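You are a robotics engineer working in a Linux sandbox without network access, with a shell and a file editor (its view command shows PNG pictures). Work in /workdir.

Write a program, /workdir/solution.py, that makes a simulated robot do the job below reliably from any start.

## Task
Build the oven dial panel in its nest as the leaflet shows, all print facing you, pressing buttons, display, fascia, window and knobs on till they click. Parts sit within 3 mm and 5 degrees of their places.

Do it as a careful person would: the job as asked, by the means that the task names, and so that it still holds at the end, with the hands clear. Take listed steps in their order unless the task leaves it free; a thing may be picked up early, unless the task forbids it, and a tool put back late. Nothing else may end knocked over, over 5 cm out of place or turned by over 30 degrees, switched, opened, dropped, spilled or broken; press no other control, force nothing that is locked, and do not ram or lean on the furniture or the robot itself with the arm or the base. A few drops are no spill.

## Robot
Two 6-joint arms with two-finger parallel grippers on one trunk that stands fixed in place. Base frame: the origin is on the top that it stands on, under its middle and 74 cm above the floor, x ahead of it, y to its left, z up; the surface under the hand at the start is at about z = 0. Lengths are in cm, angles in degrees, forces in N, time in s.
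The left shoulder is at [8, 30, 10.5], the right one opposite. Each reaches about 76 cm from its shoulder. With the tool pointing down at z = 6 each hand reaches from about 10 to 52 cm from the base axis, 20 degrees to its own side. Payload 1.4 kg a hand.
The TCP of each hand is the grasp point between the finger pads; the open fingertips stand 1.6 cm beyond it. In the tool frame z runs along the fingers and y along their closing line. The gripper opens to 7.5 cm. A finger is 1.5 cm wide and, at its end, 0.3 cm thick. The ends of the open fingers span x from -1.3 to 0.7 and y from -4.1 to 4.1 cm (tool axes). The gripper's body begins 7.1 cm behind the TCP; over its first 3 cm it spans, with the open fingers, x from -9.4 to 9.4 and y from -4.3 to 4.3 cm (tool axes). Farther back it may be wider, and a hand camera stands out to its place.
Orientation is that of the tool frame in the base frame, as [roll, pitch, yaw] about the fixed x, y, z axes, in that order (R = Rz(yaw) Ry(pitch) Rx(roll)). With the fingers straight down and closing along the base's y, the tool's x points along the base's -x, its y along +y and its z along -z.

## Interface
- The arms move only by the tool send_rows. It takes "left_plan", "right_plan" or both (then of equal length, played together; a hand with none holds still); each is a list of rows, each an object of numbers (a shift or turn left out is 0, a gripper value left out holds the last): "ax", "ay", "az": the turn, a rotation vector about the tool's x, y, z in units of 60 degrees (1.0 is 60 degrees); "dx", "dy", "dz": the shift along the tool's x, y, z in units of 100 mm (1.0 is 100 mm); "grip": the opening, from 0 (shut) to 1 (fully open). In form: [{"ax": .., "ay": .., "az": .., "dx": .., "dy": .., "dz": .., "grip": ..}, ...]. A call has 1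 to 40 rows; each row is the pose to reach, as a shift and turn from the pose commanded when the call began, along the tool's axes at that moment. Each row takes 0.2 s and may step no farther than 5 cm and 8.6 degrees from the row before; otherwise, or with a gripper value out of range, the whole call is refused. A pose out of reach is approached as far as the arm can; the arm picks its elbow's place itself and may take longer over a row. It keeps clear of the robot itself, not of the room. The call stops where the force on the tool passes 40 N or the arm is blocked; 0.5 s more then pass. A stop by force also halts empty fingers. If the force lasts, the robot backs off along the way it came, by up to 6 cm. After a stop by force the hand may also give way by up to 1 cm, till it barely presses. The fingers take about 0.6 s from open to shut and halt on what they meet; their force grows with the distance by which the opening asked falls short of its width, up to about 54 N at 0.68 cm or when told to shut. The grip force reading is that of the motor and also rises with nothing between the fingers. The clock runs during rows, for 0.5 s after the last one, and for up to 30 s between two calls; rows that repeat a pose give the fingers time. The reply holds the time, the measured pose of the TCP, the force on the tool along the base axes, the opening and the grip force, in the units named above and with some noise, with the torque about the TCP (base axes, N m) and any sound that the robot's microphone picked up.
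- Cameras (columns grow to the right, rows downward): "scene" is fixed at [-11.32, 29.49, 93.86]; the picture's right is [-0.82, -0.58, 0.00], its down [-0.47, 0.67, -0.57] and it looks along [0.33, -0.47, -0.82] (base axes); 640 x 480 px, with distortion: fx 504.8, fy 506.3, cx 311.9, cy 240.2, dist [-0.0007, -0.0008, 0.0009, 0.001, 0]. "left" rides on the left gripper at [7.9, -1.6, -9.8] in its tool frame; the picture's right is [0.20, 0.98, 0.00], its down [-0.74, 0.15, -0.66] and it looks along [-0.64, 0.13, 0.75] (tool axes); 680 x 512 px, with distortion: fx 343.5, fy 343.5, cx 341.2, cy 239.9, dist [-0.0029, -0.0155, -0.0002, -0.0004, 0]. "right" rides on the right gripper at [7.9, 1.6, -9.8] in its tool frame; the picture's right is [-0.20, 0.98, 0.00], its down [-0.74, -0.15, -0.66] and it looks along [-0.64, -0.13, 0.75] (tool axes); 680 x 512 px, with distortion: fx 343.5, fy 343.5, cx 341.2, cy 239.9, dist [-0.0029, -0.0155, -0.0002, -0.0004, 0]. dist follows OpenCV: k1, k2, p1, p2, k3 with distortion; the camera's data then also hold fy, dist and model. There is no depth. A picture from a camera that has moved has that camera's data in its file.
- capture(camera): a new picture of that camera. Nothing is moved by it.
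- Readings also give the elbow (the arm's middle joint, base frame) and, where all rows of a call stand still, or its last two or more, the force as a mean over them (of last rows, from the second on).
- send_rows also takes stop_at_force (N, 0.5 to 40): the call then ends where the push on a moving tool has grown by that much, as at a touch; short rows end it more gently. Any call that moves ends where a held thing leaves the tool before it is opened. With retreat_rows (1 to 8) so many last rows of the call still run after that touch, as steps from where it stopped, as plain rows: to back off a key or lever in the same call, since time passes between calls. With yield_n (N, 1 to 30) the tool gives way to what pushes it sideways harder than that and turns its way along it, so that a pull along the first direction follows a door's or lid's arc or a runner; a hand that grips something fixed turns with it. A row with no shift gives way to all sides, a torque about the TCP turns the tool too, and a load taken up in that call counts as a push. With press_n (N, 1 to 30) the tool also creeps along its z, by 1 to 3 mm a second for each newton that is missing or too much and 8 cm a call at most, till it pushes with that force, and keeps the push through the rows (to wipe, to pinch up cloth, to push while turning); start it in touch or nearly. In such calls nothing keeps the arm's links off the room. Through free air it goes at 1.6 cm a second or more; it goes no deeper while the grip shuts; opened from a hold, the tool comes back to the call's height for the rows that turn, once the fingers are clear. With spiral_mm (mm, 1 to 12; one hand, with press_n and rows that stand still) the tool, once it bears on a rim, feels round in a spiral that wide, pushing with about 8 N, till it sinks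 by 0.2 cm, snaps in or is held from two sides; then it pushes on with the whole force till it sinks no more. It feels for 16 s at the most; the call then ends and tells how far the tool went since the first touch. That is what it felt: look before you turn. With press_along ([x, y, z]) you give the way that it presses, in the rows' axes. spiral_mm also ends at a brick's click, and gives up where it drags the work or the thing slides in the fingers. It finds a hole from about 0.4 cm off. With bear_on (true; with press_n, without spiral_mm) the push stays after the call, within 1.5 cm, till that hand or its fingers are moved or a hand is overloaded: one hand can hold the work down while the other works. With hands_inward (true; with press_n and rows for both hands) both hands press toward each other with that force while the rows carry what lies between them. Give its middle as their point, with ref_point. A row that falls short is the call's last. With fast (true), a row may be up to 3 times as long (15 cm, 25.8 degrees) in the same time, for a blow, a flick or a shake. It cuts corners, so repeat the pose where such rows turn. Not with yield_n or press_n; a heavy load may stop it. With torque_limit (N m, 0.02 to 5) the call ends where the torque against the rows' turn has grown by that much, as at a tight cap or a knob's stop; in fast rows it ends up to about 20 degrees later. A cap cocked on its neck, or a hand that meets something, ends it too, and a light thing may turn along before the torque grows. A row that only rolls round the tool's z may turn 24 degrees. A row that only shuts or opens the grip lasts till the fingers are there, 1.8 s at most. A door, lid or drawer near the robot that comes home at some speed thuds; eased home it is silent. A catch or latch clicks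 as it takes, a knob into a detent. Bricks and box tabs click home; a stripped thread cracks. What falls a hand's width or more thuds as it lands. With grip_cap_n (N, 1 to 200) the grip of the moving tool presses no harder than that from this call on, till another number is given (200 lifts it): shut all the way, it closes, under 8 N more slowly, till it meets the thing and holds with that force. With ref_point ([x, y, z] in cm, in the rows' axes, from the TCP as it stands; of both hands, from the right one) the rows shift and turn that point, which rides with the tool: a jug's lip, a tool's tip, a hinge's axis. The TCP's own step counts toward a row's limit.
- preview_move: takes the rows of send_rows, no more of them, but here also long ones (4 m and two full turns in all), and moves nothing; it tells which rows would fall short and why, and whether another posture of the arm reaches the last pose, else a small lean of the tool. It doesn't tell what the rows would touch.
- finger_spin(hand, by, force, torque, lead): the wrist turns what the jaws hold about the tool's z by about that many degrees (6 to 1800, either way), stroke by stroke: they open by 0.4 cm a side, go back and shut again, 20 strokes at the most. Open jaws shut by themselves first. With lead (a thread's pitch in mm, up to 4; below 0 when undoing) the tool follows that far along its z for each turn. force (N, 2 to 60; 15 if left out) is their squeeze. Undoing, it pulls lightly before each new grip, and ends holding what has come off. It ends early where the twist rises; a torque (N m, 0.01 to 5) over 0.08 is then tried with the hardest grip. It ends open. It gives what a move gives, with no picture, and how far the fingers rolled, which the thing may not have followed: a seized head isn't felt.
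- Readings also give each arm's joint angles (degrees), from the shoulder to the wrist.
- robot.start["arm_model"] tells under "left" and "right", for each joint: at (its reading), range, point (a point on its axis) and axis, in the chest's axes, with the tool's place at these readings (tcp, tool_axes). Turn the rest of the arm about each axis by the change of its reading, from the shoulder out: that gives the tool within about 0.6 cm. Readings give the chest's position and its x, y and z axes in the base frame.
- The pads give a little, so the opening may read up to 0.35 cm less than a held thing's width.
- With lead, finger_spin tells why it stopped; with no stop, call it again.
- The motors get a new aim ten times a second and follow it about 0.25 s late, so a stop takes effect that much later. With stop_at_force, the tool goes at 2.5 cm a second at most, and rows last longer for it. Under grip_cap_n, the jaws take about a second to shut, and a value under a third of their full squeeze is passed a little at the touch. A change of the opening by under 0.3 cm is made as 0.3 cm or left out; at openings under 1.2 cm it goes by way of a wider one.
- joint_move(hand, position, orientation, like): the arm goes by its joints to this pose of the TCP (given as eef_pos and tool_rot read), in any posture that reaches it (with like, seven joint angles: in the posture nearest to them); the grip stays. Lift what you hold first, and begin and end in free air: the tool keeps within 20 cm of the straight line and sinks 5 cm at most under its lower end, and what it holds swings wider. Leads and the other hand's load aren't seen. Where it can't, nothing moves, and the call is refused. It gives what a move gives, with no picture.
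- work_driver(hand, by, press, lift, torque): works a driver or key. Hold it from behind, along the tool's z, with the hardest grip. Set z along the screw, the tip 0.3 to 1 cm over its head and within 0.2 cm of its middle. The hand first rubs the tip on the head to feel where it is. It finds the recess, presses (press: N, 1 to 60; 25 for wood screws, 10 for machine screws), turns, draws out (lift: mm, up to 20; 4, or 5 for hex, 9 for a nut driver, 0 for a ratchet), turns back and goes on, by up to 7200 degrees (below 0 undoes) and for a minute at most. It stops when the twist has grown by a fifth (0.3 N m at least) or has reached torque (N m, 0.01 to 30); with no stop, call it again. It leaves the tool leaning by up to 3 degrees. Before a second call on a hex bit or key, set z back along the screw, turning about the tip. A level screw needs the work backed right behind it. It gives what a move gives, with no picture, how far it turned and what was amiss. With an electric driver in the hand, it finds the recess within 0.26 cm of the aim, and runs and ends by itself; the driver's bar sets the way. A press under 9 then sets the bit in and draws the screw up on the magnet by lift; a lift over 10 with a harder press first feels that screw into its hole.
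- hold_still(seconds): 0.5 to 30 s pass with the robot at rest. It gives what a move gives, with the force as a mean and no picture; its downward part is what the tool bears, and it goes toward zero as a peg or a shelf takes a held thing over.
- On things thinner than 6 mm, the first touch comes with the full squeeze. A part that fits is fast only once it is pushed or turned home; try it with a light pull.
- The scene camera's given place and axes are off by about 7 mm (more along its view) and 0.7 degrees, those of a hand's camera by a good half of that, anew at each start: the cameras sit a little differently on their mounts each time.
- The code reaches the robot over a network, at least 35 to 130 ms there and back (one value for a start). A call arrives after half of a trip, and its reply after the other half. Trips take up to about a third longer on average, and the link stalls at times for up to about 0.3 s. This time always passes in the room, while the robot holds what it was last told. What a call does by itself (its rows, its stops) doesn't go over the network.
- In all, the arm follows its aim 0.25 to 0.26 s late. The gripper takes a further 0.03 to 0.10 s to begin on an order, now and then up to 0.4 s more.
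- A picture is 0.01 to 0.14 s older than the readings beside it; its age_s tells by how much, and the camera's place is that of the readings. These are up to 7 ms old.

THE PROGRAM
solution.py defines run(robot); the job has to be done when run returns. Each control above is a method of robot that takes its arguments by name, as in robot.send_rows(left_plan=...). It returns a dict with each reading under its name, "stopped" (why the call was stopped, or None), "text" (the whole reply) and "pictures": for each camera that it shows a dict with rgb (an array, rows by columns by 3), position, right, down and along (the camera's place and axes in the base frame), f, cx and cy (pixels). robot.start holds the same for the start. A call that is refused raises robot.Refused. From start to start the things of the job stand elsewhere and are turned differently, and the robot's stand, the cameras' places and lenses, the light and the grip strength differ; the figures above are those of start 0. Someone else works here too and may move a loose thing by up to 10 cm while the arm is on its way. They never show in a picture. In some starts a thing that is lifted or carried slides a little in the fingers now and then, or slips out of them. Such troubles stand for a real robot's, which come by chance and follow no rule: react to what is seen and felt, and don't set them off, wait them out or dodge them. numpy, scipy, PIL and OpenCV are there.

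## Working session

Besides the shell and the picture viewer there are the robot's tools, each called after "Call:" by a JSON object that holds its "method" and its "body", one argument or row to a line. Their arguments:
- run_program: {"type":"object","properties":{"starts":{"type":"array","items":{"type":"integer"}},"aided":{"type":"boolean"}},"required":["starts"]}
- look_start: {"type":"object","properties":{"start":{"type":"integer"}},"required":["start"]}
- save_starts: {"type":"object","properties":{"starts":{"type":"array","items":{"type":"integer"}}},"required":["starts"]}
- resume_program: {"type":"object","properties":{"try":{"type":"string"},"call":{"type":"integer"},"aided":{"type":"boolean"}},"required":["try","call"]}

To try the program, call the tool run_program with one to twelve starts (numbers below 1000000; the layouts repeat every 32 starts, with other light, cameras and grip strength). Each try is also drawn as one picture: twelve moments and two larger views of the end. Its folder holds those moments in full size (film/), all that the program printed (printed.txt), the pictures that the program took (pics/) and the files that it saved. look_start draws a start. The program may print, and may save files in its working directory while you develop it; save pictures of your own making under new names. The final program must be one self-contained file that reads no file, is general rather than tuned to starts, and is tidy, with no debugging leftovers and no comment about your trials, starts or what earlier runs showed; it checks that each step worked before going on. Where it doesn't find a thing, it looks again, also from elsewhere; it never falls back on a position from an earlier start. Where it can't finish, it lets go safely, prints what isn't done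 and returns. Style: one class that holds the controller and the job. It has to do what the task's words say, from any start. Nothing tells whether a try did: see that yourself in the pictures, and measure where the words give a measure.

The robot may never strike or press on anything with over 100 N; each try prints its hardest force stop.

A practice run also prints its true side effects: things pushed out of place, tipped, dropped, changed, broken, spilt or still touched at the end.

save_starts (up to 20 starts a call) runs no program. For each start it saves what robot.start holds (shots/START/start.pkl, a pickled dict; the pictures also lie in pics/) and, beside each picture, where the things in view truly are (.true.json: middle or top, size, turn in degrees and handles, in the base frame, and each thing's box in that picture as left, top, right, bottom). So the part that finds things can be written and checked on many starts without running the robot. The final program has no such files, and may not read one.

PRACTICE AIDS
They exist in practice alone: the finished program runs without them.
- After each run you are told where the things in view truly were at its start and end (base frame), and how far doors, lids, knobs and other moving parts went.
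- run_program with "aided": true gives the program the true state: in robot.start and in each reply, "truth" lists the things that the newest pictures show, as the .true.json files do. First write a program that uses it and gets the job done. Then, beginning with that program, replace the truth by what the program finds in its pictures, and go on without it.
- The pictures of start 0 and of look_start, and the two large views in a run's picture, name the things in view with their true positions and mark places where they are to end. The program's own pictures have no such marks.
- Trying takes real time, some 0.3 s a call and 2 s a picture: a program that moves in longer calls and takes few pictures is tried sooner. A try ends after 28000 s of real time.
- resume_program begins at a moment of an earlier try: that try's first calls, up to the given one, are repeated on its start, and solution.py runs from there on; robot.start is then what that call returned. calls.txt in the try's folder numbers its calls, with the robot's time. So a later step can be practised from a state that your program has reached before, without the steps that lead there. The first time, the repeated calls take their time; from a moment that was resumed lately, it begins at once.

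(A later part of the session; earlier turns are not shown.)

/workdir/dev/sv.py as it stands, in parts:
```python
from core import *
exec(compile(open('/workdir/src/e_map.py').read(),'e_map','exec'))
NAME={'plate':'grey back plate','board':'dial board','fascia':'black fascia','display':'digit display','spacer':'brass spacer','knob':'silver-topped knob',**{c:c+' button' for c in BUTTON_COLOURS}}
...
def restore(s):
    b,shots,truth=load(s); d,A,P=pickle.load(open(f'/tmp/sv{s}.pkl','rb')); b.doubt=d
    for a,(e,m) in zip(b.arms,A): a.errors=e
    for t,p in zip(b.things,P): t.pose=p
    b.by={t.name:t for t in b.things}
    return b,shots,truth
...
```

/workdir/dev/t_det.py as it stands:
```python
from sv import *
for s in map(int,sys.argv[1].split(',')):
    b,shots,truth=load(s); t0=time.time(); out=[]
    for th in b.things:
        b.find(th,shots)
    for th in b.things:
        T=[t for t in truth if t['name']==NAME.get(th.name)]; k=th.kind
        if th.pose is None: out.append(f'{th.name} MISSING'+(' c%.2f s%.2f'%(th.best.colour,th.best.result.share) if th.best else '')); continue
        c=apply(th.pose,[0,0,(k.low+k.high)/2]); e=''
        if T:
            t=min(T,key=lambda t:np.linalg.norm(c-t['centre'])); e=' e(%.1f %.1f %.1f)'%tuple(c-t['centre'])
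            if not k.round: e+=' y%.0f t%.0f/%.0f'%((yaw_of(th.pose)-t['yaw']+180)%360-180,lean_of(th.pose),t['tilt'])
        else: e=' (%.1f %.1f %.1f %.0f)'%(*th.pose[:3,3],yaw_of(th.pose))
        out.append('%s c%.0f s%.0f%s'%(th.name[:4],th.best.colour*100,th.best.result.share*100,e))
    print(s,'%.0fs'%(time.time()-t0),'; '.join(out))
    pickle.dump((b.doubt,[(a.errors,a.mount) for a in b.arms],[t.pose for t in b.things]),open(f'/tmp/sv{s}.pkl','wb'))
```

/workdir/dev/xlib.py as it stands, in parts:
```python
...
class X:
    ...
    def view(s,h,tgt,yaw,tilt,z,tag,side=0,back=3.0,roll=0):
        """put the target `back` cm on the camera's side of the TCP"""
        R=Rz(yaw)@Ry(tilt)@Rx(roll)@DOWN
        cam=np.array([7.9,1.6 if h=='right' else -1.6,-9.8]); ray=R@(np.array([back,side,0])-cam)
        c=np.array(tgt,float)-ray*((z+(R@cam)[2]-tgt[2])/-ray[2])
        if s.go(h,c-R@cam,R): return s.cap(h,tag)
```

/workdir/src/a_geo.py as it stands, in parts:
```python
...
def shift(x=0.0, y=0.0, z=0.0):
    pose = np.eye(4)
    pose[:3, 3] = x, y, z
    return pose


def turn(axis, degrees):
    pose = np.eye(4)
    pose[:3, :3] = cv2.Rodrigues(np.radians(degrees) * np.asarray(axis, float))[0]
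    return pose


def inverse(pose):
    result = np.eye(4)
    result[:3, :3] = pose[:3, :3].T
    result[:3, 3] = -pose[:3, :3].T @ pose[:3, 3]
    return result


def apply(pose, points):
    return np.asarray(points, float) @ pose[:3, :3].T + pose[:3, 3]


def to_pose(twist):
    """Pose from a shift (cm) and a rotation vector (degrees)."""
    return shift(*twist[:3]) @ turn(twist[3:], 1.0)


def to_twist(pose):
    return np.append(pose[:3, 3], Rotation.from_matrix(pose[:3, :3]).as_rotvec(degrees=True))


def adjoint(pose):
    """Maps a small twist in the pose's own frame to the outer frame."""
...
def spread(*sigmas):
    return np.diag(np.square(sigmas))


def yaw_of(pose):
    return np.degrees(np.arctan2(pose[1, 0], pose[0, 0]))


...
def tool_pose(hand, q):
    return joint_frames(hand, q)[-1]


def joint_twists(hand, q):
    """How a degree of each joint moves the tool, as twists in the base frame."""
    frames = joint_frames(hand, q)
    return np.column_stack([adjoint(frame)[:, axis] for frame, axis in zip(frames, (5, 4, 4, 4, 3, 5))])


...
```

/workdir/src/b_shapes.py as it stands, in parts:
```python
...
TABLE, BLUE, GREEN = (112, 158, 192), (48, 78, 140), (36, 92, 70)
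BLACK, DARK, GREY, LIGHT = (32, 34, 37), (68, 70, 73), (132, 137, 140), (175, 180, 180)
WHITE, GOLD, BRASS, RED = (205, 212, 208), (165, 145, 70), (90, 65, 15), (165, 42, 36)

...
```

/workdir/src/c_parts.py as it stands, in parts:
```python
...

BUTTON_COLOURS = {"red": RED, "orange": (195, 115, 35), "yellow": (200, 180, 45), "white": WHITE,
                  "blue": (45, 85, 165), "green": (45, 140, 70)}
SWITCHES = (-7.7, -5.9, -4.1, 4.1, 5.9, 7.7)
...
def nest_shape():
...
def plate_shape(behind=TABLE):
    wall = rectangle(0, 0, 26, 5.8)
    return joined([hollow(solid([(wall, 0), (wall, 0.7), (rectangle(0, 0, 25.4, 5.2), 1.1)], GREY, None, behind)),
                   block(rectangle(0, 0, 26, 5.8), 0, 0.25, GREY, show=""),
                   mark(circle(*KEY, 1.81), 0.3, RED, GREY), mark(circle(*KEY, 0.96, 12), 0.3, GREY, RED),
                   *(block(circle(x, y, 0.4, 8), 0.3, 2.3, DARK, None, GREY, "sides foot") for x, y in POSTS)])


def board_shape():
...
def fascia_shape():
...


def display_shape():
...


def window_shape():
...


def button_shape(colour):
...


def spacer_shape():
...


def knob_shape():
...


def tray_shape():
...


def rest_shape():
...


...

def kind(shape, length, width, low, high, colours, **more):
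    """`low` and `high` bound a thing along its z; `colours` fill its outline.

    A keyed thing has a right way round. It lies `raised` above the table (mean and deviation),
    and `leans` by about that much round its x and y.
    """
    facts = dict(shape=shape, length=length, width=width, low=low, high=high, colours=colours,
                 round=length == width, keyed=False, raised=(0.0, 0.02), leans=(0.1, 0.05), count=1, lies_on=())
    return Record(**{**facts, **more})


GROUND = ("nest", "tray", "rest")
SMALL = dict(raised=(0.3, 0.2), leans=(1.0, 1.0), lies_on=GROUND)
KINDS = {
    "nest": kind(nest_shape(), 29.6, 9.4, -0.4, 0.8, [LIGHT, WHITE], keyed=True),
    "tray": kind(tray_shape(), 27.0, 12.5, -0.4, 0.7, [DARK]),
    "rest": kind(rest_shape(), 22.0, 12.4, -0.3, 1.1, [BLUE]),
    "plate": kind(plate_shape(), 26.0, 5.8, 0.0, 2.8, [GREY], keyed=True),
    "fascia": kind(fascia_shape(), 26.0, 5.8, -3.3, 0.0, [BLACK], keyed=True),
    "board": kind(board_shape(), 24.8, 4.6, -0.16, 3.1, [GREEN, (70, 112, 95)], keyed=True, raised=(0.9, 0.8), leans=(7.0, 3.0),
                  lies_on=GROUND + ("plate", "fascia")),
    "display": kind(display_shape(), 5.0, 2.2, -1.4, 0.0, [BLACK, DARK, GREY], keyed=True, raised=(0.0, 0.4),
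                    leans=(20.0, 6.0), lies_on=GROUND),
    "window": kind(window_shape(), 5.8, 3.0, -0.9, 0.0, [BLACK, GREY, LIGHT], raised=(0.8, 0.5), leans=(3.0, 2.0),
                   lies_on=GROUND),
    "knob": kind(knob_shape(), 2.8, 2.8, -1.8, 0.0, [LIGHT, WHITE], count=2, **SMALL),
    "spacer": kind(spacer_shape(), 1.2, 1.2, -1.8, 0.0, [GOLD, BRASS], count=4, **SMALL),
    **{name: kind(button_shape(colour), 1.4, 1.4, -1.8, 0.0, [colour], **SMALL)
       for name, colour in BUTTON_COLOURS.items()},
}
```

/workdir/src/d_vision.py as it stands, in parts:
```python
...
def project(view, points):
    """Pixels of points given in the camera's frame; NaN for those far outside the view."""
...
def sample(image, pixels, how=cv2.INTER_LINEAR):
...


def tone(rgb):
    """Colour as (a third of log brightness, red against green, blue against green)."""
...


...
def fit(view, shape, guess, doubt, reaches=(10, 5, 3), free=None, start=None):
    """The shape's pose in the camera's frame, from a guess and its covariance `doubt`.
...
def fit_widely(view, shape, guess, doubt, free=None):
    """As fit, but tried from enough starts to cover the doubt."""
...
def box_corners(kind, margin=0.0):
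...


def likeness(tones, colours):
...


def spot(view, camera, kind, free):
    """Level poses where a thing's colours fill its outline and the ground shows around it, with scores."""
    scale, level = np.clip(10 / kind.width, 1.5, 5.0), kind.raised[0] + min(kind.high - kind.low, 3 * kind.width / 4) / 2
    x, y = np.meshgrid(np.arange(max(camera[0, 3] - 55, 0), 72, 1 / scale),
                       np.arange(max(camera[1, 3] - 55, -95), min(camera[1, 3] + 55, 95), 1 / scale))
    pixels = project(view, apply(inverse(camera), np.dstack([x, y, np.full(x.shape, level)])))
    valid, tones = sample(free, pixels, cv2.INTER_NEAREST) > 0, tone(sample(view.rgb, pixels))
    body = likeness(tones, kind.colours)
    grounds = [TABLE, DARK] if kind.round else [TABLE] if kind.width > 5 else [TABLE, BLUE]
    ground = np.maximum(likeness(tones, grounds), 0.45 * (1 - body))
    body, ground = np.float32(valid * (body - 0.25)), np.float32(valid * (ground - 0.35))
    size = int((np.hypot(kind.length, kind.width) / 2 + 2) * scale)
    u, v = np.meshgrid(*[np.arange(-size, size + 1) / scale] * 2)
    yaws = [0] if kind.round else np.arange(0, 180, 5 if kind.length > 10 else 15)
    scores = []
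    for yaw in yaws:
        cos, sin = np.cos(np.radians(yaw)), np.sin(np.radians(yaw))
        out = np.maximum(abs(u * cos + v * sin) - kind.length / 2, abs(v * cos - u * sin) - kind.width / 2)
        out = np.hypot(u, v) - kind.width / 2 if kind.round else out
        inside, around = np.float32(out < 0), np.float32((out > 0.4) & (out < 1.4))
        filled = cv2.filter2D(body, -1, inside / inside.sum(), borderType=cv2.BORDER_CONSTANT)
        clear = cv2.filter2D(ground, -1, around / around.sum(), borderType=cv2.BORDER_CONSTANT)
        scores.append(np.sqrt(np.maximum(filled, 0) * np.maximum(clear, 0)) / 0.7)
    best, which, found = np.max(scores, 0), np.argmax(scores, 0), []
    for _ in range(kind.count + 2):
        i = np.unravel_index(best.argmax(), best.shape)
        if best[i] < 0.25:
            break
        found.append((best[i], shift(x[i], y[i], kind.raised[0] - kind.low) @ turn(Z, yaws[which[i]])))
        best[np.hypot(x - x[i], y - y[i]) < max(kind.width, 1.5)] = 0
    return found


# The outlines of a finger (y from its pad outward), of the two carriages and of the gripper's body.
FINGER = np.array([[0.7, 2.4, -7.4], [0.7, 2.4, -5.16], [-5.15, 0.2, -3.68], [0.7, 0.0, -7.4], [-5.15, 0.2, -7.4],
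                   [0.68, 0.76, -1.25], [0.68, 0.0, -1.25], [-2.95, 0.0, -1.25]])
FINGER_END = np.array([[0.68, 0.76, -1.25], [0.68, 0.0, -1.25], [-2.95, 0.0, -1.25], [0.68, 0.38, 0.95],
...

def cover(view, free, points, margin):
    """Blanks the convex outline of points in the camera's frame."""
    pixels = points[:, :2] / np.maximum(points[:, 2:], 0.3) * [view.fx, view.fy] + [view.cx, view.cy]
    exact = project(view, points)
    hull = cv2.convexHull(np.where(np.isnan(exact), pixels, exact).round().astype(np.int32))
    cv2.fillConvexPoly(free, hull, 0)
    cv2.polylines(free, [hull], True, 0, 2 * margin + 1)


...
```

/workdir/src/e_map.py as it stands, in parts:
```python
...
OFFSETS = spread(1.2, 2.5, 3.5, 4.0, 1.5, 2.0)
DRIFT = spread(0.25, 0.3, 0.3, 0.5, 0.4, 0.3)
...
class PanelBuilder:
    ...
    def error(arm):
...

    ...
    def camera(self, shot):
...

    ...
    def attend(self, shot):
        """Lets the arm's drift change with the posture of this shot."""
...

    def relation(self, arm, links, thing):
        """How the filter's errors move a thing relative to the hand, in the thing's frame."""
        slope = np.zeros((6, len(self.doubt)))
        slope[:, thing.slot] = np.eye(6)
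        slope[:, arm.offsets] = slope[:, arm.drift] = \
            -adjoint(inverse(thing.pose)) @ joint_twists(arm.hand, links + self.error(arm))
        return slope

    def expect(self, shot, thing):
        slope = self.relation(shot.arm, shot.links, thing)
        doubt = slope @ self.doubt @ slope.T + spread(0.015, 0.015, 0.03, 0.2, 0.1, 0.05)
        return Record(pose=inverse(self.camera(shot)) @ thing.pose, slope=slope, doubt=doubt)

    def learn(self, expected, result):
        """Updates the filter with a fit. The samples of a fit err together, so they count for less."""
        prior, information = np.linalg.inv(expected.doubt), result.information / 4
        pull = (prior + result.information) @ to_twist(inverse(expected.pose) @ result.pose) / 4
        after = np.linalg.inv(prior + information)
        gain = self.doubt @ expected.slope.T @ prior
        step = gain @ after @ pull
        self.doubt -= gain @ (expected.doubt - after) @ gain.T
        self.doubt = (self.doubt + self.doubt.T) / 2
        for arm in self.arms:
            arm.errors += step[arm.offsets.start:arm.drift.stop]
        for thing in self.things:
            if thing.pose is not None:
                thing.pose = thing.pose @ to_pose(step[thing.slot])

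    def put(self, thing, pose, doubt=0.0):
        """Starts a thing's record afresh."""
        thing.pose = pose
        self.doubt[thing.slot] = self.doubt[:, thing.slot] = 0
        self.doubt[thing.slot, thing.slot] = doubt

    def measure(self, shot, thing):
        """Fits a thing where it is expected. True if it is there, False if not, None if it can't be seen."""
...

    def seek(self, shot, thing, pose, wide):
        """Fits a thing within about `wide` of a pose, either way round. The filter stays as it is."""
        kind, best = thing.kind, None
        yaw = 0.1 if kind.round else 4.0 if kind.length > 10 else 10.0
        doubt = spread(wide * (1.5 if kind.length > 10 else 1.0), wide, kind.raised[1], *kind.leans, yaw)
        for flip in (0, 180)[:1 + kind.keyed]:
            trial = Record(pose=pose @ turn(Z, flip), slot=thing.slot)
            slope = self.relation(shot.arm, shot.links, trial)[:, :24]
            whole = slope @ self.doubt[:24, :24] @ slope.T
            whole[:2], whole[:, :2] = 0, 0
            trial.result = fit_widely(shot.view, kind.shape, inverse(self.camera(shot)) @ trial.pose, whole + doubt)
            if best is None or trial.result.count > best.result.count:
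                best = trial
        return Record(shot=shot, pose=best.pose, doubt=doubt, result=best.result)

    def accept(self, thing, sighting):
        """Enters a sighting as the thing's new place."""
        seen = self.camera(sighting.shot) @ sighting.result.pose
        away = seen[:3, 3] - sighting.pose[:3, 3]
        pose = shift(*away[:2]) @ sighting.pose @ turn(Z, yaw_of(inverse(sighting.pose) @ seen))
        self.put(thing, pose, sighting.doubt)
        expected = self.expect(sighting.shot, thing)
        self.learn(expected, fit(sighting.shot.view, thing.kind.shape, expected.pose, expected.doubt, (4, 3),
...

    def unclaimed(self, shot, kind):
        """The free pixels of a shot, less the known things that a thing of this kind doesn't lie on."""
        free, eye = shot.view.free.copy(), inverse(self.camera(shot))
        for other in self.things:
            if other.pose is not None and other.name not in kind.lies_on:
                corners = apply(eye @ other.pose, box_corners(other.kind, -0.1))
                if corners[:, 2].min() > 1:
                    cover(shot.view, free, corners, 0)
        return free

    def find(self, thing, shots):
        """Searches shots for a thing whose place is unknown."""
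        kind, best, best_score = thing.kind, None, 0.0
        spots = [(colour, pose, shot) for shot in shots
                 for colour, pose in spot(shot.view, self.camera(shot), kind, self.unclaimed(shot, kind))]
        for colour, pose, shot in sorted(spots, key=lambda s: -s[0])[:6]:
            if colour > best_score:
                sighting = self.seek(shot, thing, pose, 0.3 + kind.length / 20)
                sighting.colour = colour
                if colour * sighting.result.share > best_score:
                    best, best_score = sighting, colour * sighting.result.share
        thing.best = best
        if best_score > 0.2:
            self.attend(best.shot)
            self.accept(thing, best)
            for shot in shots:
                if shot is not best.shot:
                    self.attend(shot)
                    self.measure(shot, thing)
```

View /workdir/view/a.png

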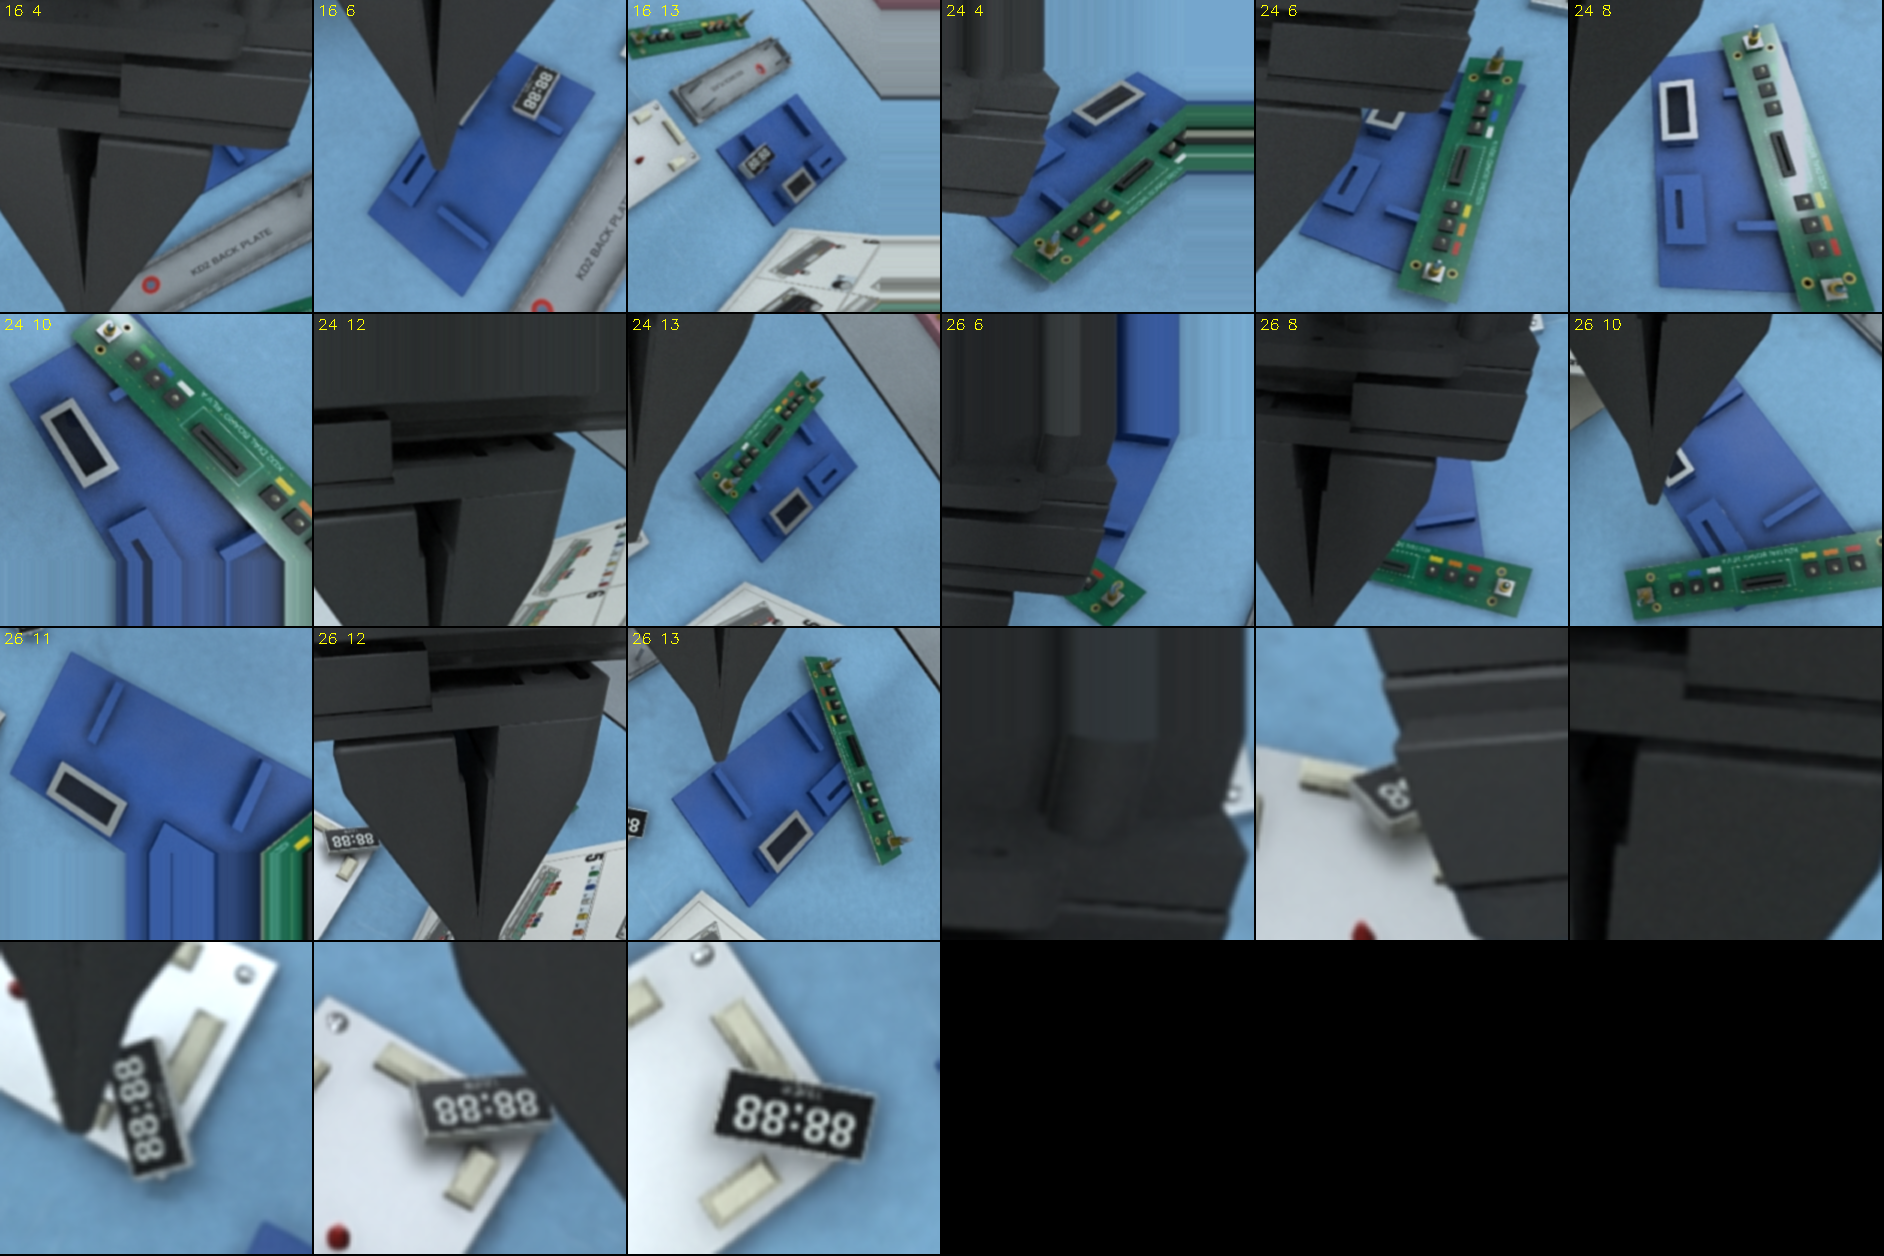

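```bash
cd /workdir && python - <<'E'
s=open('src/d_vision.py').read()
a=s.index('def spot('); b=s.index('# The outlines of a finger')
s=s[:a]+'''def spot(view, camera, kind, free):
    """Level poses, with scores, where a thing's colours fill its outline and the ground shows round it.

    `free` is 0 where not to look, and 2 on what the thing may lie on.
    """
    scale = np.clip(10 / kind.width, 1.5, 5.0)
    x, y = np.meshgrid(np.arange(max(camera[0, 3] - 55, -5), 72, 1 / scale),
                       np.arange(camera[1, 3] - 55, camera[1, 3] + 55, 1 / scale))
    level = np.full(x.shape, kind.raised[0] + min(kind.high - kind.low, kind.width) * 0.6)
    pixels = project(view, apply(inverse(camera), np.dstack([x, y, level])))
    free, tones = sample(free, pixels, cv2.INTER_NEAREST), tone(sample(view.rgb, pixels))
    body = likeness(tones, kind.colours)
    ground = np.maximum(likeness(tones, [TABLE]), np.where(free == 2, 1.0, 0.45) * (1 - body))
    layers = [ground - 0.35, body - 0.25] + ([likeness(tones, kind.core[2]) - 0.25] if kind.core else [])
    size = int((np.hypot(kind.length, kind.width) / 2 + 2) * scale)
    u, v = np.meshgrid(*[np.arange(-size, size + 1) / scale] * 2)
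    yaws, scores = [0] if kind.round else np.arange(0, 180, 5 if kind.length > 10 else 15), []
    for yaw in np.radians(yaws):
        along, across = abs(u * np.cos(yaw) + v * np.sin(yaw)), abs(v * np.cos(yaw) - u * np.sin(yaw))
        out = np.maximum(along - kind.length / 2, across - kind.width / 2)
        out = np.hypot(u, v) - kind.width / 2 if kind.round else out
        core = (along < kind.core[0] / 2) & (across < kind.core[1] / 2) if kind.core else np.False_
        zones = (out > 0.4) & (out < 1.4), (out < 0) & ~core, core
        means = [cv2.filter2D(np.float32(layer * (free > 0)), -1, np.float32(zone / zone.sum()),
                              borderType=cv2.BORDER_CONSTANT) for layer, zone in zip(layers, zones)]
        scores.append(np.prod(np.maximum(means, 0), 0) ** (1 / len(means)) / 0.7)
    best, which, found = np.max(scores, 0), np.argmax(scores, 0), []
    for _ in range(3):
        i = np.unravel_index(best.argmax(), best.shape)
        if best[i] > 0.25:
            found.append((best[i], shift(x[i], y[i], kind.raised[0] - kind.low) @ turn(Z, yaws[which[i]])))
        best[np.hypot(x - x[i], y - y[i]) < max(kind.width, 1.5)] = 0
    return found


'''+s[b:]
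s=s.replace("def cover(view, free, points, margin):\n    \"\"\"Blanks the","def cover(view, free, points, margin, value=0):\n    \"\"\"Fills the").replace("fillConvexPoly(free, hull, 0)","fillConvexPoly(free, hull, value)").replace("True, 0, 2 * margin + 1","True, value, 2 * margin + 1")
open('src/d_vision.py','w').write(s)
s=open('src/c_parts.py').read()
a=s.index('def kind(')
s=s[:a]+'''def kind(shape, length, width, low, high, colours, **more):
    """`low` and `high` bound a thing along its z; `colours` fill its outline, but for a `core` of other colours.

    A keyed thing has a right way round. It lies `raised` above the table (mean and deviation), perhaps
    on the things named in `lies_on`, and `leans` by about that much round its x and y.
    """
    facts = dict(shape=shape, length=length, width=width, low=low, high=high, colours=colours, core=None, count=1,
                 round=length == width, keyed=False, raised=(0.0, 0.02), leans=(0.1, 0.05), lies_on=())
    return Record(**{**facts, **more})


GROUND = ("nest", "tray", "rest")
SMALL = dict(raised=(0.3, 0.2), leans=(1.0, 1.0), lies_on=GROUND)
KINDS = {
    "nest": kind(nest_shape(), 29.6, 9.4, -0.4, 0.8, [LIGHT, WHITE], keyed=True),
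    "tray": kind(tray_shape(), 27.0, 12.5, -0.4, 0.7, [DARK]),
    "rest": kind(rest_shape(), 22.0, 12.4, -0.3, 1.1, [BLUE]),
    "plate": kind(plate_shape(), 26.0, 5.8, 0.0, 2.8, [GREY], keyed=True),
    "fascia": kind(fascia_shape(), 26.0, 5.8, -3.3, 0.0, [BLACK, (45, 50, 55)], keyed=True),
    "board": kind(board_shape(), 24.8, 4.6, -0.16, 3.1, [GREEN, (70, 112, 95)], keyed=True, raised=(0.9, 0.8),
                  leans=(7.0, 3.0), lies_on=GROUND + ("plate", "fascia")),
    "window": kind(window_shape(), 5.8, 3.0, -0.9, 0.0, [GREY, LIGHT], core=(4.67, 1.87, [BLACK, (35, 42, 60)]),
                   raised=(0.8, 0.5), leans=(3.0, 2.0), lies_on=GROUND),
    "display": kind(display_shape(), 5.0, 2.2, -1.4, 0.0, [BLACK, DARK], core=(3.85, 1.25, [DARK, GREY, LIGHT]),
                    keyed=True, raised=(0.1, 0.5), leans=(20.0, 6.0), lies_on=GROUND),
    "knob": kind(knob_shape(), 2.8, 2.8, -1.8, 0.0, [LIGHT, WHITE], count=2, **SMALL),
    "spacer": kind(spacer_shape(), 1.2, 1.2, -1.8, 0.0, [GOLD, BRASS], count=4, **SMALL),
    **{name: kind(button_shape(colour), 1.4, 1.4, -1.8, 0.0, [colour, np.multiply(colour, 0.55)], **SMALL)
       for name, colour in BUTTON_COLOURS.items()},
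}
'''
s=s.replace('"yellow": (200, 180, 45)','"yellow": (200, 184, 52)').replace('"orange": (195, 115, 35)','"orange": (190, 110, 40)').replace('"blue": (45, 85, 165)','"blue": (52, 92, 172)').replace('"green": (45, 140, 70)','"green": (45, 135, 70)')
open('src/c_parts.py','w').write(s)
s=open('src/b_shapes.py').read()
s=s.replace("(165, 42, 36)","(165, 48, 44)")
open('src/b_shapes.py','w').write(s)
s=open('src/e_map.py').read()
a=s.index('    def unclaimed('); b=s.index('    def find(')
s=s[:a]+'''    def unclaimed(self, shot, kind):
        """Where to look for a kind of thing in a shot: not on known things, but for those that it may lie on."""
        free, eye = np.ones_like(shot.view.free), inverse(self.camera(shot))
        for other in self.things:
            if other.pose is not None:
                corners = apply(eye @ other.pose, box_corners(other.kind))
                if corners[:, 2].min() > 1:
                    cover(shot.view, free, corners, 0, 2 * (other.name in kind.lies_on))
        return free * shot.view.free

'''+s[b:]
s=s.replace("                    self.measure(shot, thing)\n","                    r = self.measure(shot, thing)\n                    if r is not None: thing.log = getattr(thing, 'log', '') + ' %d:%.0f/%d' % (shot.i, thing.result.share * 100, thing.result.count)\n")
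open('src/e_map.py','w').write(s)
E
cd dev && python - <<'E'
s=open('t_det.py').read()
s=s.replace("        out.append('%s c","        if len(sys.argv)>2: e+=getattr(th,'log','')\n        elif k.round and th.best.colour*th.best.result.share>.35 and np.linalg.norm(c-t['centre'])<3: continue\n        out.append('%s c")
s=s.replace("    pickle.dump","    print('   ',[a.errors[:6].round(1).tolist() for a in b.arms],np.sqrt(np.diag(b.doubt))[:6])\n    pickle.dump")
open('t_det.py','w').write(s)
E
(python t_det.py 11 v; python t_det.py 2,7,14 & python t_det.py 16,24,26,29 > /tmp/o2; wait; cat /tmp/o2)
```

```text
11 32s nest c57 s88 (26.3 26.2 0.4 -87) 4:52/147 6:67/357 8:70/379 10:72/455 13:50/209; tray c67 s85 (19.1 -6.3 0.4 63) 8:81/45 9:86/79 10:90/31 11:88/83 12:85/137; rest c73 s83 (29.2 54.1 0.3 89) 4:93/105 8:86/121 13:84/231; plat c85 s56 e(-3.8 0.7 0.0) y3 t0/0 6:75/145 13:81/258; fasc c64 s76 e(-0.2 2.1 -0.1) y3 t0/0 10:67/188 11:77/480 13:84/187; boar c45 s70 e(-2.8 1.3 -0.3) y2 t0/0 4:74/286 6:60/336 8:74/374 10:68/246; wind c77 s94 (32.9 49.5 1.6 89) 6:90/108 13:81/97; display MISSING c0.69 s0.27; knob c76 s63 e(0.1 0.6 -0.0) 9:53/20 13:62/39; knob c76 s61 e(-0.0 0.7 -0.0) 9:62/39 13:55/34; spac c82 s62 e(-0.3 0.9 -0.1) 9:77/32 13:62/31; spac c81 s62 e(-0.6 1.1 -0.1) 13:50/25; spac c74 s62 e(-0.7 1.2 -0.1) 13:51/25; spac c83 s49 e(-0.8 1.5 -0.1) 11:29/14; red c73 s92 e(-0.6 0.7 -0.1) 12:91/29 13:81/25; oran c27 s78 e(-1.1 1.1 -0.1) 11:69/21; yell c56 s81 e(-0.2 0.3 -0.1) 13:74/23; whit c84 s52 e(51.0 -25.9 -0.1) 10:41/12 11:47/14; blue c88 s79 e(-0.3 0.5 -0.1) 13:70/22; gree c37 s72 e(-0.8 0.8 -0.1)
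    [[2.3, 0.0, 2.3, 4.9, 1.9, 1.3], [3.6, 0.7, -1.4, -1.8, -0.7, 1.4]] [0.29 0.34 0.37 0.28 0.2  0.27]
2 27s nest c75 s88 (28.9 24.6 0.4 -90); tray c72 s89 (24.3 -9.3 0.4 111); rest c70 s80 (36.9 55.0 0.3 88); plat c78 s69 e(0.6 0.2 -0.0) y0 t0/0; fasc c70 s78 e(0.4 -0.1 -0.1) y-1 t0/0; boar c47 s76 e(0.6 0.2 -0.3) y-1 t4/5; wind c72 s90 (40.5 50.3 1.7 88); disp c74 s30 e(-24.5 -75.2 0.3) y104 t1/20; whit c88 s45 e(47.8 -24.3 -0.1)
    [[-0.2, -0.3, 0.9, -2.0, -0.3, -2.1], [-0.3, 1.4, -1.2, 0.6, 0.2, -1.9]] [0.26 0.36 0.42 0.29 0.22 0.27]
7 33s nest c63 s76 (28.2 14.5 0.4 91); tray c58 s78 (23.0 -20.0 0.4 91); rest c60 s87 (39.1 45.6 0.3 90); plat c72 s57 e(-0.7 -0.2 -0.0) y1 t0/0; fasc c71 s66 e(0.4 0.5 -0.1) y1 t0/0; boar c49 s67 e(-0.4 -0.0 -0.3) y1 t3/4; wind c76 s84 (42.8 41.1 1.7 90); disp c77 s66 e(-0.6 0.1 -0.5) y1 t3/4; whit c90 s41 e(48.6 -22.8 -0.1)
    [[1.0, -0.2, 1.5, 0.1, -1.5, -0.2], [1.2, 0.1, 0.3, -1.1, -0.6, 0.6]] [0.31 0.39 0.44 0.31 0.25 0.28]
14 29s nest c79 s87 (27.8 -26.2 0.4 -92); tray c61 s85 (23.1 -57.3 0.4 89); rest c80 s90 (41.3 7.1 0.3 84); plat c69 s64 e(0.6 -0.3 -0.0) y-3 t0/0; fasc c54 s59 e(-1.5 -0.3 -0.1) y-3 t0/0; boar c57 s79 e(1.0 -1.0 -0.0) y-2 t6/5; wind c79 s87 (44.7 2.3 1.8 84); disp c83 s75 e(-0.3 0.0 -0.0) y-2 t23/20; knob MISSING c0.61 s0.29; knob MISSING c0.61 s0.29; whit c63 s65 e(2.2 42.9 -0.1)
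    [[-1.9, -0.7, 0.6, -3.4, -0.8, 1.4], [-2.7, -1.0, 2.3, 0.6, 2.3, 0.7]] [0.31 0.45 0.67 0.47 0.29 0.37]
16 31s nest c73 s88 (27.9 24.1 0.4 -91); tray c62 s87 (19.3 -5.1 0.4 118); rest c65 s88 (39.4 54.1 0.3 89); plat c81 s63 e(0.0 -0.2 -0.0) y-1 t0/0; fasc c72 s75 e(-1.0 -0.5 -0.1) y-1 t0/0; boar c48 s79 e(-0.2 -0.1 -0.2) y-1 t1/0; wind c65 s88 (43.1 49.5 1.7 89); disp c86 s75 e(-0.2 -0.5 -0.6) y-2 t7/9; whit c89 s43 e(50.0 -28.7 -0.1)
    [[-0.8, -0.7, 1.6, 0.0, -0.5, -0.2], [-0.6, 0.9, -0.2, 3.6, -0.5, 0.4]] [0.28 0.37 0.42 0.29 0.21 0.26]
24 29s nest c75 s87 (28.5 -5.1 0.4 -89); tray c70 s85 (24.9 -40.6 0.4 100); rest c50 s65 (34.2 30.8 0.3 95); plat c59 s73 e(-0.3 0.2 -0.0) y1 t0/0; fasc c76 s69 e(0.8 0.7 -0.1) y1 t0/0; boar c55 s69 e(-0.7 0.4 -0.3) y1 t1/0; wind c75 s98 (38.4 26.8 1.7 95); disp c79 s64 e(-0.5 0.8 -0.1) y1 t22/20; whit c88 s44 e(48.0 -21.7 -0.1)
    [[0.9, 0.7, -0.0, 1.2, -0.5, -0.4], [1.0, -0.3, 0.6, -1.2, 0.7, 1.8]] [0.28 0.37 0.54 0.37 0.24 0.31]
26 29s nest c78 s83 (29.5 -14.8 0.4 -88); tray c67 s85 (25.8 -46.5 0.4 83); rest c61 s84 (38.6 15.6 0.3 93); plat c63 s66 e(-0.2 1.0 -0.0) y2 t0/0; fasc c52 s80 e(2.3 1.4 -0.1) y2 t0/0; boar c59 s74 e(-0.4 1.6 -0.3) y2 t13/14; wind c80 s87 (42.5 11.5 1.7 93); disp c78 s71 e(0.5 1.1 -0.5) y2 t12/6; knob c63 s56 e(1.9 0.7 -0.1); spac c51 s74 e(1.7 3.3 -0.2); whit c87 s44 e(48.5 -24.7 -0.1)
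    [[0.6, 1.9, -1.2, 2.3, 2.7, -4.7], [1.2, -0.1, 0.5, -4.1, 1.0, -1.6]] [0.27 0.35 0.47 0.32 0.25 0.3 ]
29 30s nest c71 s77 (27.8 -25.3 0.4 -90); tray c76 s75 (19.4 -60.5 0.4 62); rest c78 s86 (37.6 6.2 0.3 96); plat c72 s71 e(-1.0 -0.1 0.0) y0 t0/0; fasc c60 s78 e(-0.2 0.3 -0.1) y1 t0/0; boar c57 s80 e(-0.9 0.1 -0.3) y0 t4/4; wind c75 s92 (41.8 2.5 1.8 95); disp c85 s71 e(-1.0 0.2 -0.3) y0 t3/7; spac c62 s46 e(-9.3 -5.2 -0.1); red c40 s67 e(-0.8 0.1 -0.1); yellow MISSING c0.28 s0.57; whit c63 s66 e(5.0 46.3 -0.1)
    [[-0.4, 1.1, -0.2, 2.3, -1.3, -3.8], [-0.1, -0.3, 1.5, 0.8, 1.5, -0.2]] [0.3  0.41 0.6  0.4  0.25 0.39]
```

```bash
cd /workdir && python - <<'E'
s=open('src/d_vision.py').read()
s=s.replace("kind.raised[0] + min(kind.high - kind.low, kind.width) * 0.6)","kind.raised[0] - kind.low + kind.face)")
open('src/d_vision.py','w').write(s)
s=open('src/c_parts.py').read()
s=s.replace("core=None, count=1,\n                 round","core=None, count=1,\n                 face=0.0, round")
s=s.replace("[GREY], keyed=True)","[GREY], keyed=True, face=0.5)").replace("55)], keyed=True)","55)], keyed=True, face=-1.5)").replace("0.7, [DARK])","0.7, [DARK], face=0.3)")
s=s.replace("count=4, **SMALL","count=4, face=-0.6, **SMALL")
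s=s.replace("[colour, np.multiply(colour, 0.55)], **SMALL)","[colour, np.multiply(colour, 0.6)], face=-0.7,\n                  **SMALL)")
s=s.replace("`colours` fill its outline, but for a `core` of other colours.","`colours` fill its outline at the z of `face`, but for a `core`.")
open('src/c_parts.py','w').write(s)
s=open('src/e_map.py').read()
a=s.index('    def relation('); b=s.index('    def expect(')
s=s[:a]+'''    def relation(self, arm, links, thing):
        """How the filter's errors move a thing relative to the hand, in the thing's frame."""
        slope = np.zeros((6, len(self.doubt)))
        slope[:, thing.slot] = np.eye(6)
        slope[:, arm.offsets] = slope[:, arm.drift] = -joint_twists(arm.hand, links + self.error(arm))
        return adjoint(inverse(thing.pose)) @ slope

'''+s[b:]
s=s.replace("thing.pose @ to_pose(step[thing.slot])","thing.pose @ to_pose(adjoint(inverse(thing.pose)) @ step[thing.slot])")
s=s.replace("self.doubt[thing.slot, thing.slot] = doubt","self.doubt[thing.slot, thing.slot] = adjoint(pose) @ doubt @ adjoint(pose).T").replace("def put(self, thing, pose, doubt=0.0)","def put(self, thing, pose, doubt)")
a=s.index('    def seek('); b=s.index('    def unclaimed(')
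s=s[:a]+'''    def seek(self, shot, thing, pose, wide):
        """Fits a thing within about `wide` of a pose, either way round. The filter stays as it is."""
        kind, camera, trials = thing.kind, self.camera(shot), []
        yaw = 0.1 if kind.round else 4.0 if kind.length > 10 else 10.0
        own = spread(wide * (1.5 if kind.length > 10 else 1.0), wide, kind.raised[1], *kind.leans, yaw)
        for flip, lean in product((0, 180)[:1 + kind.keyed], (0, -22, 22) if kind.leans[0] > 10 else (0,)):
            trial = Record(pose=pose @ turn(Z, flip) @ turn(X, lean), slot=thing.slot)
            slope = self.relation(shot.arm, shot.links, trial)[:, :24]
            slope[:2] = 0
            doubt = own + slope @ self.doubt[:24, :24] @ slope.T
            trials.append(fit_widely(shot.view, kind.shape, inverse(camera) @ trial.pose, doubt))
        return max(trials, key=lambda result: result.count)

    def accept(self, shot, thing, result):
        """Enters a fit as the thing's new place."""
        kind, seen = thing.kind, self.camera(shot) @ result.pose
        pose = shift(*seen[:2, 3], kind.raised[0] - kind.low) @ turn(Z, yaw_of(seen))
        self.put(thing, pose, spread(20, 20, kind.raised[1], *kind.leans, 0.1 if kind.round else 40))
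        expected = self.expect(shot, thing)
        self.learn(expected, fit(shot.view, kind.shape, expected.pose, expected.doubt, (4, 3), start=result.pose))

'''+s[b:]
a=s.index('    def find(')
s=s[:a]+'''    def find(self, thing, shots):
        """Searches shots for a thing whose place is unknown."""
        kind, best = thing.kind, Record(score=0.0, colour=0, share=0)
        spots = [(colour, pose, shot) for shot in shots
                 for colour, pose in spot(shot.view, self.camera(shot), kind, self.unclaimed(shot, kind))]
        for colour, pose, shot in sorted(spots, key=lambda s: -s[0])[:8]:
            if colour > best.score:
                result = self.seek(shot, thing, pose, 0.3 + kind.length / 20)
                score = colour * result.share ** 2
                if score > best.score:
                    best = Record(score=score, shot=shot, result=result, colour=colour, share=result.share)
        thing.best = best
        if best.score > 0.15:
            self.attend(best.shot)
            self.accept(best.shot, thing, best.result)
            for shot in shots:
                if shot is not best.shot:
                    self.attend(shot)
                    r = self.measure(shot, thing)
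                    if r is not None: thing.log = getattr(thing, 'log', '') + ' %d:%.0f/%d' % (shot.i, thing.result.share * 100, thing.result.count)
'''
open('src/e_map.py','w').write(s)
s=open('dev/t_det.py').read()
s=s.replace("best.result.share","best.share").replace("share>.35","share**2>.24")
open('dev/t_det.py','w').write(s)
E
cd dev; (python t_det.py 2,7,11,14 & python t_det.py 16,24,26,29 > /tmp/o2; wait; cat /tmp/o2)
```

```text
2 35s nest c76 s88 (28.9 24.6 0.4 -90); tray c72 s89 (24.2 -9.3 0.4 111); rest c72 s80 (36.9 55.0 0.3 88); plat c80 s69 e(0.6 0.2 -0.0) y0 t0/0; fasc c69 s78 e(0.3 -0.1 -0.1) y-1 t0/0; boar c50 s76 e(0.7 0.1 -0.2) y-1 t4/5; wind c72 s90 (40.5 50.2 1.7 88); display MISSING c0.75 s0.32; knob c65 s60 e(0.2 -0.0 -0.1); whit c62 s53 e(12.2 19.4 -0.1)
    [[-0.2, -0.3, 0.9, -2.0, -0.3, -2.1], [-0.3, 1.4, -1.6, 0.9, 0.1, -2.0]] [0.28 0.37 0.43 0.29 0.23 0.27]
7 41s nest c63 s76 (28.0 14.7 0.4 91); tray c58 s86 (23.0 -20.2 0.4 90); rest c61 s87 (39.2 45.7 0.3 90); plat c73 s49 e(-0.6 -0.1 -0.0) y1 t0/0; fasc c52 s78 e(0.3 0.2 -0.1) y0 t0/0; boar c53 s67 e(-0.3 -0.0 -0.3) y1 t3/4; wind c78 s84 (43.0 41.1 1.8 90); disp c77 s66 e(-0.5 0.1 -0.6) y1 t3/4; whit c66 s68 e(10.6 51.3 -0.1)
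    [[1.2, -0.2, 1.4, -0.1, -1.7, -0.6], [0.6, -1.1, 1.4, -1.7, -0.5, 0.7]] [0.34 0.39 0.45 0.31 0.25 0.3 ]
11 37s nest c58 s88 (26.1 26.3 0.4 -87); tray c69 s85 (19.2 -6.2 0.4 64); rest c74 s83 (28.9 54.3 0.3 90); plat c85 s56 e(-4.0 0.7 0.0) y4 t0/0; fasc c60 s77 e(-0.1 2.3 -0.1) y3 t0/0; boar c47 s71 e(-2.9 1.4 -0.4) y3 t0/0; wind c75 s94 (32.7 49.7 1.6 90); display MISSING c0.67 s0.33; spac c67 s56 e(-1.0 1.2 -0.1); orange MISSING c0.00 s0.00; whit c82 s49 e(50.4 -26.1 -0.1); gree c33 s74 e(-0.7 0.7 -0.1)
    [[2.7, -0.2, 2.6, 4.8, 1.9, 1.3], [3.5, 0.9, -1.5, -2.0, -0.6, 1.8]] [0.33 0.34 0.38 0.28 0.2  0.28]
14 30s nest c79 s87 (27.8 -26.1 0.4 -93); tray c62 s85 (23.1 -57.3 0.4 89); rest c81 s90 (41.3 7.1 0.3 84); plat c69 s64 e(0.6 -0.3 -0.0) y-3 t0/0; fasc c37 s76 e(-2.9 -0.3 -0.1) y-3 t0/0; boar c61 s79 e(1.0 -1.1 -0.1) y-2 t6/5; wind c79 s87 (44.7 2.2 1.8 84); disp c82 s75 e(-0.3 0.0 -0.0) y-2 t23/20; knob MISSING c0.62 s0.28; knob MISSING c0.62 s0.28; whit c62 s65 e(2.3 42.9 -0.1)
    [[-1.9, -0.7, 0.6, -3.5, -0.9, 1.3], [-2.7, -1.0, 2.4, 0.6, 2.3, 0.7]] [0.32 0.46 0.68 0.47 0.3  0.39]
16 40s nest c74 s88 (27.9 24.1 0.4 -91); tray c62 s87 (19.3 -5.1 0.4 118); rest c66 s88 (39.4 54.1 0.3 89); plat c84 s64 e(0.0 -0.2 -0.0) y-1 t0/0; fasc c71 s75 e(-1.0 -0.5 -0.1) y-1 t0/0; boar c50 s79 e(-0.2 -0.1 -0.2) y-1 t1/0; wind c63 s88 (43.1 49.5 1.7 89); disp c85 s75 e(-0.2 -0.5 -0.6) y-1 t7/9; whit c89 s45 e(49.1 -29.0 -0.1)
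    [[-0.8, -0.7, 1.6, 0.0, -0.5, -0.2], [-0.6, 0.9, -0.2, 3.6, -0.5, 0.4]] [0.31 0.37 0.43 0.3  0.21 0.27]
24 35s nest c74 s87 (28.5 -5.1 0.4 -89); tray c70 s86 (24.9 -40.6 0.4 100); rest c49 s65 (34.2 30.8 0.3 95); plat c61 s73 e(-0.3 0.2 -0.0) y1 t0/0; fasc c76 s68 e(0.8 0.7 -0.1) y1 t0/0; boar c54 s74 e(-0.7 0.4 -0.3) y1 t1/0; wind c75 s98 (38.4 26.8 1.7 95); disp c78 s63 e(-0.6 0.7 -0.1) y1 t22/20; knob c68 s56 e(0.7 0.4 -0.1); whit c86 s43 e(47.5 -21.6 -0.1)
    [[0.8, 0.7, -0.0, 1.2, -0.5, -0.4], [1.0, -0.4, 0.6, -1.3, 0.7, 1.8]] [0.29 0.38 0.55 0.37 0.25 0.32]
26 33s nest c77 s83 (29.6 -14.8 0.4 -89); tray c66 s86 (25.8 -46.5 0.4 83); rest c61 s84 (38.7 15.6 0.3 93); plat c65 s65 e(-0.2 0.5 0.0) y2 t0/0; fasc c52 s81 e(2.2 1.3 -0.1) y2 t0/0; boar c62 s74 e(-0.4 1.4 -0.4) y2 t13/14; wind c80 s92 (42.6 11.4 1.6 93); disp c78 s71 e(0.5 1.1 -0.5) y2 t12/6; knob c61 s56 e(1.9 0.8 -0.1); knob c61 s56 e(1.9 0.7 -0.1)
    [[0.9, 2.0, -1.2, 2.2, 2.3, -4.9], [1.2, -0.1, 0.4, -4.0, 0.9, -1.7]] [0.29 0.39 0.54 0.35 0.26 0.32]
29 35s nest c71 s77 (27.8 -25.3 0.4 -90); tray c76 s75 (19.4 -60.5 0.4 62); rest c78 s86 (37.6 6.2 0.3 96); plat c73 s71 e(-1.0 -0.1 0.0) y0 t0/0; fasc c60 s79 e(-0.2 0.3 -0.1) y1 t0/0; boar c61 s80 e(-0.9 0.1 -0.3) y0 t4/4; wind c74 s92 (41.8 2.5 1.8 96); disp c84 s72 e(-1.0 0.3 -0.3) y1 t2/7; spacer MISSING c0.62 s0.46; red c40 s67 e(-0.8 0.1 -0.1); yellow MISSING c0.28 s0.60; whit c62 s65 e(5.0 46.3 -0.1)
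    [[-0.4, 1.0, -0.2, 2.3, -1.3, -3.9], [-0.1, -0.3, 1.5, 0.8, 1.5, -0.2]] [0.3  0.44 0.63 0.4  0.25 0.42]
```

```bash
cd /workdir/dev && cat > t_a.py <<'E'
from sv import *
from scipy.optimize import least_squares
for s in (11,14,26):
    b,shots,truth=restore(s); obs=[]; T=[t for t in b.things[:6] if t.pose is not None]
    for j,sh in enumerate(shots):
        b.attend(sh)
        for i,t in enumerate(T):
            if b.measure(sh,t) and t.result.share>.55:
                w,V=np.linalg.eigh(t.result.information/4); w=np.maximum(w,0); obs.append((j,i,t.result.pose,(V*np.sqrt(w)).T))
    for use in (0,1):
        def res(x):
            off=x[:12].reshape(2,6); dr=x[12:72].reshape(10,6); P=[t.pose@to_pose(v) for t,v in zip(T,x[72:].reshape(-1,6))]
            C=[inverse(tool_pose(sh.arm.hand,sh.links+off[int(sh.arm.hand=='right')]+d)@sh.arm.mount) for sh,d in zip(shots,dr)]
            r=[(off/np.sqrt(np.diag(OFFSETS))).ravel(),(dr/np.sqrt(np.diag(DRIFT))).ravel()]
            r+=[W@to_twist(inverse(Zp)@C[j]@P[i]) for j,i,Zp,W in obs]
            for t,p in zip(T,P):
                k=t.kind; r.append([(p[2,3]-k.raised[0]+k.low)/k.raised[1],p[2,1]*57/k.leans[0],p[2,0]*57/k.leans[1]])
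                tt=[u for u in truth if u['name']==NAME.get(t.name)]
                if use and tt and t.name!='board': r.append((p[:2,3]-tt[0]['centre'][:2])/.05)
            return np.concatenate(r)
        o=least_squares(res,np.zeros(72+6*len(T)),max_nfev=8); print(s,use,len(obs),'cost',round(2*o.cost),o.x[:12]); 
        if s==11: print(o.x[12:72].reshape(10,6)[[0,2,4,6,7,1,3,5,8,9]].T)
    print(b.arms[0].errors[:6],b.arms[1].errors[:6])
E
python t_a.py
```

```text
11 0 20 cost 80 [ 2.82 -0.81  3.55  4.7   2.44  1.93  3.31  0.63 -1.07 -2.34 -0.27  2.07]
[[-0.12  0.08 -0.07  0.07  0.15 -0.   -0.   -0.02  0.02  0.14]
 [-0.19 -0.27 -0.06  0.48  0.03  0.   -0.    0.03  0.02 -0.04]
 [-0.11 -0.26 -0.12  0.18  0.34  0.   -0.   -0.04 -0.    0.03]
 [ 0.09  0.14  0.11 -0.22 -0.03 -0.    0.   -0.21 -0.06  0.23]
 [-0.29 -0.12  0.2   0.16  0.23  0.   -0.   -0.05 -0.06  0.09]
 [-0.26 -0.04  0.26  0.03  0.05 -0.   -0.    0.08  0.08 -0.11]]
11 1 20 cost 511 [-1.94  2.37  0.02  4.98  3.07  2.72  2.28 -0.18  0.12 -0.8  -1.38 -0.1 ]
[[-1.18 -0.72  0.03  0.46  1.34 -0.    0.   -0.02 -0.01  0.12]
 [-0.25 -0.55 -0.41  0.54  0.71 -0.   -0.    0.11 -0.02 -0.1 ]
 [ 0.17 -0.47 -0.67 -0.03  0.99 -0.   -0.    0.06  0.02 -0.08]
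 [ 1.13  0.61 -0.07 -0.79 -0.81  0.    0.   -0.16  0.13  0.02]
 [-2.08 -0.96  0.    1.18  2.07  0.   -0.   -0.62 -0.05  0.57]
 [ 1.04  1.04  0.14 -0.84 -1.31 -0.   -0.    0.88  0.07 -0.95]]
[ 2.85 -0.51  3.04  4.88  2.29  1.78] [ 3.03  1.26 -1.66 -2.38  0.07  2.58]
14 0 26 cost 141 [-1.32 -1.36  1.69 -4.78 -1.2   0.81 -2.74 -0.83  2.26  0.78  2.21  0.51]
14 1 26 cost 257 [-1.55 -1.67  2.33 -2.57  0.36  3.43 -0.76 -0.25  1.49  0.19  2.49  1.2 ]
[-1.72 -0.89  0.97 -3.91 -1.03  1.1 ] [-2.95 -0.91  2.2   0.7   2.39  0.8 ]
26 0 24 cost 215 [ 0.46  1.61 -0.74  2.07  2.62 -4.34  1.94 -0.58  0.47 -3.79  0.11 -2.21]
26 1 24 cost 338 [-0.65  2.33 -1.73  1.98  2.18 -4.88  0.57 -2.12  2.1  -3.38 -0.16 -2.64]
[ 0.54  1.85 -1.01  2.25  2.6  -4.45] [ 1.76 -0.33  0.55 -3.86  0.42 -2.01]
```

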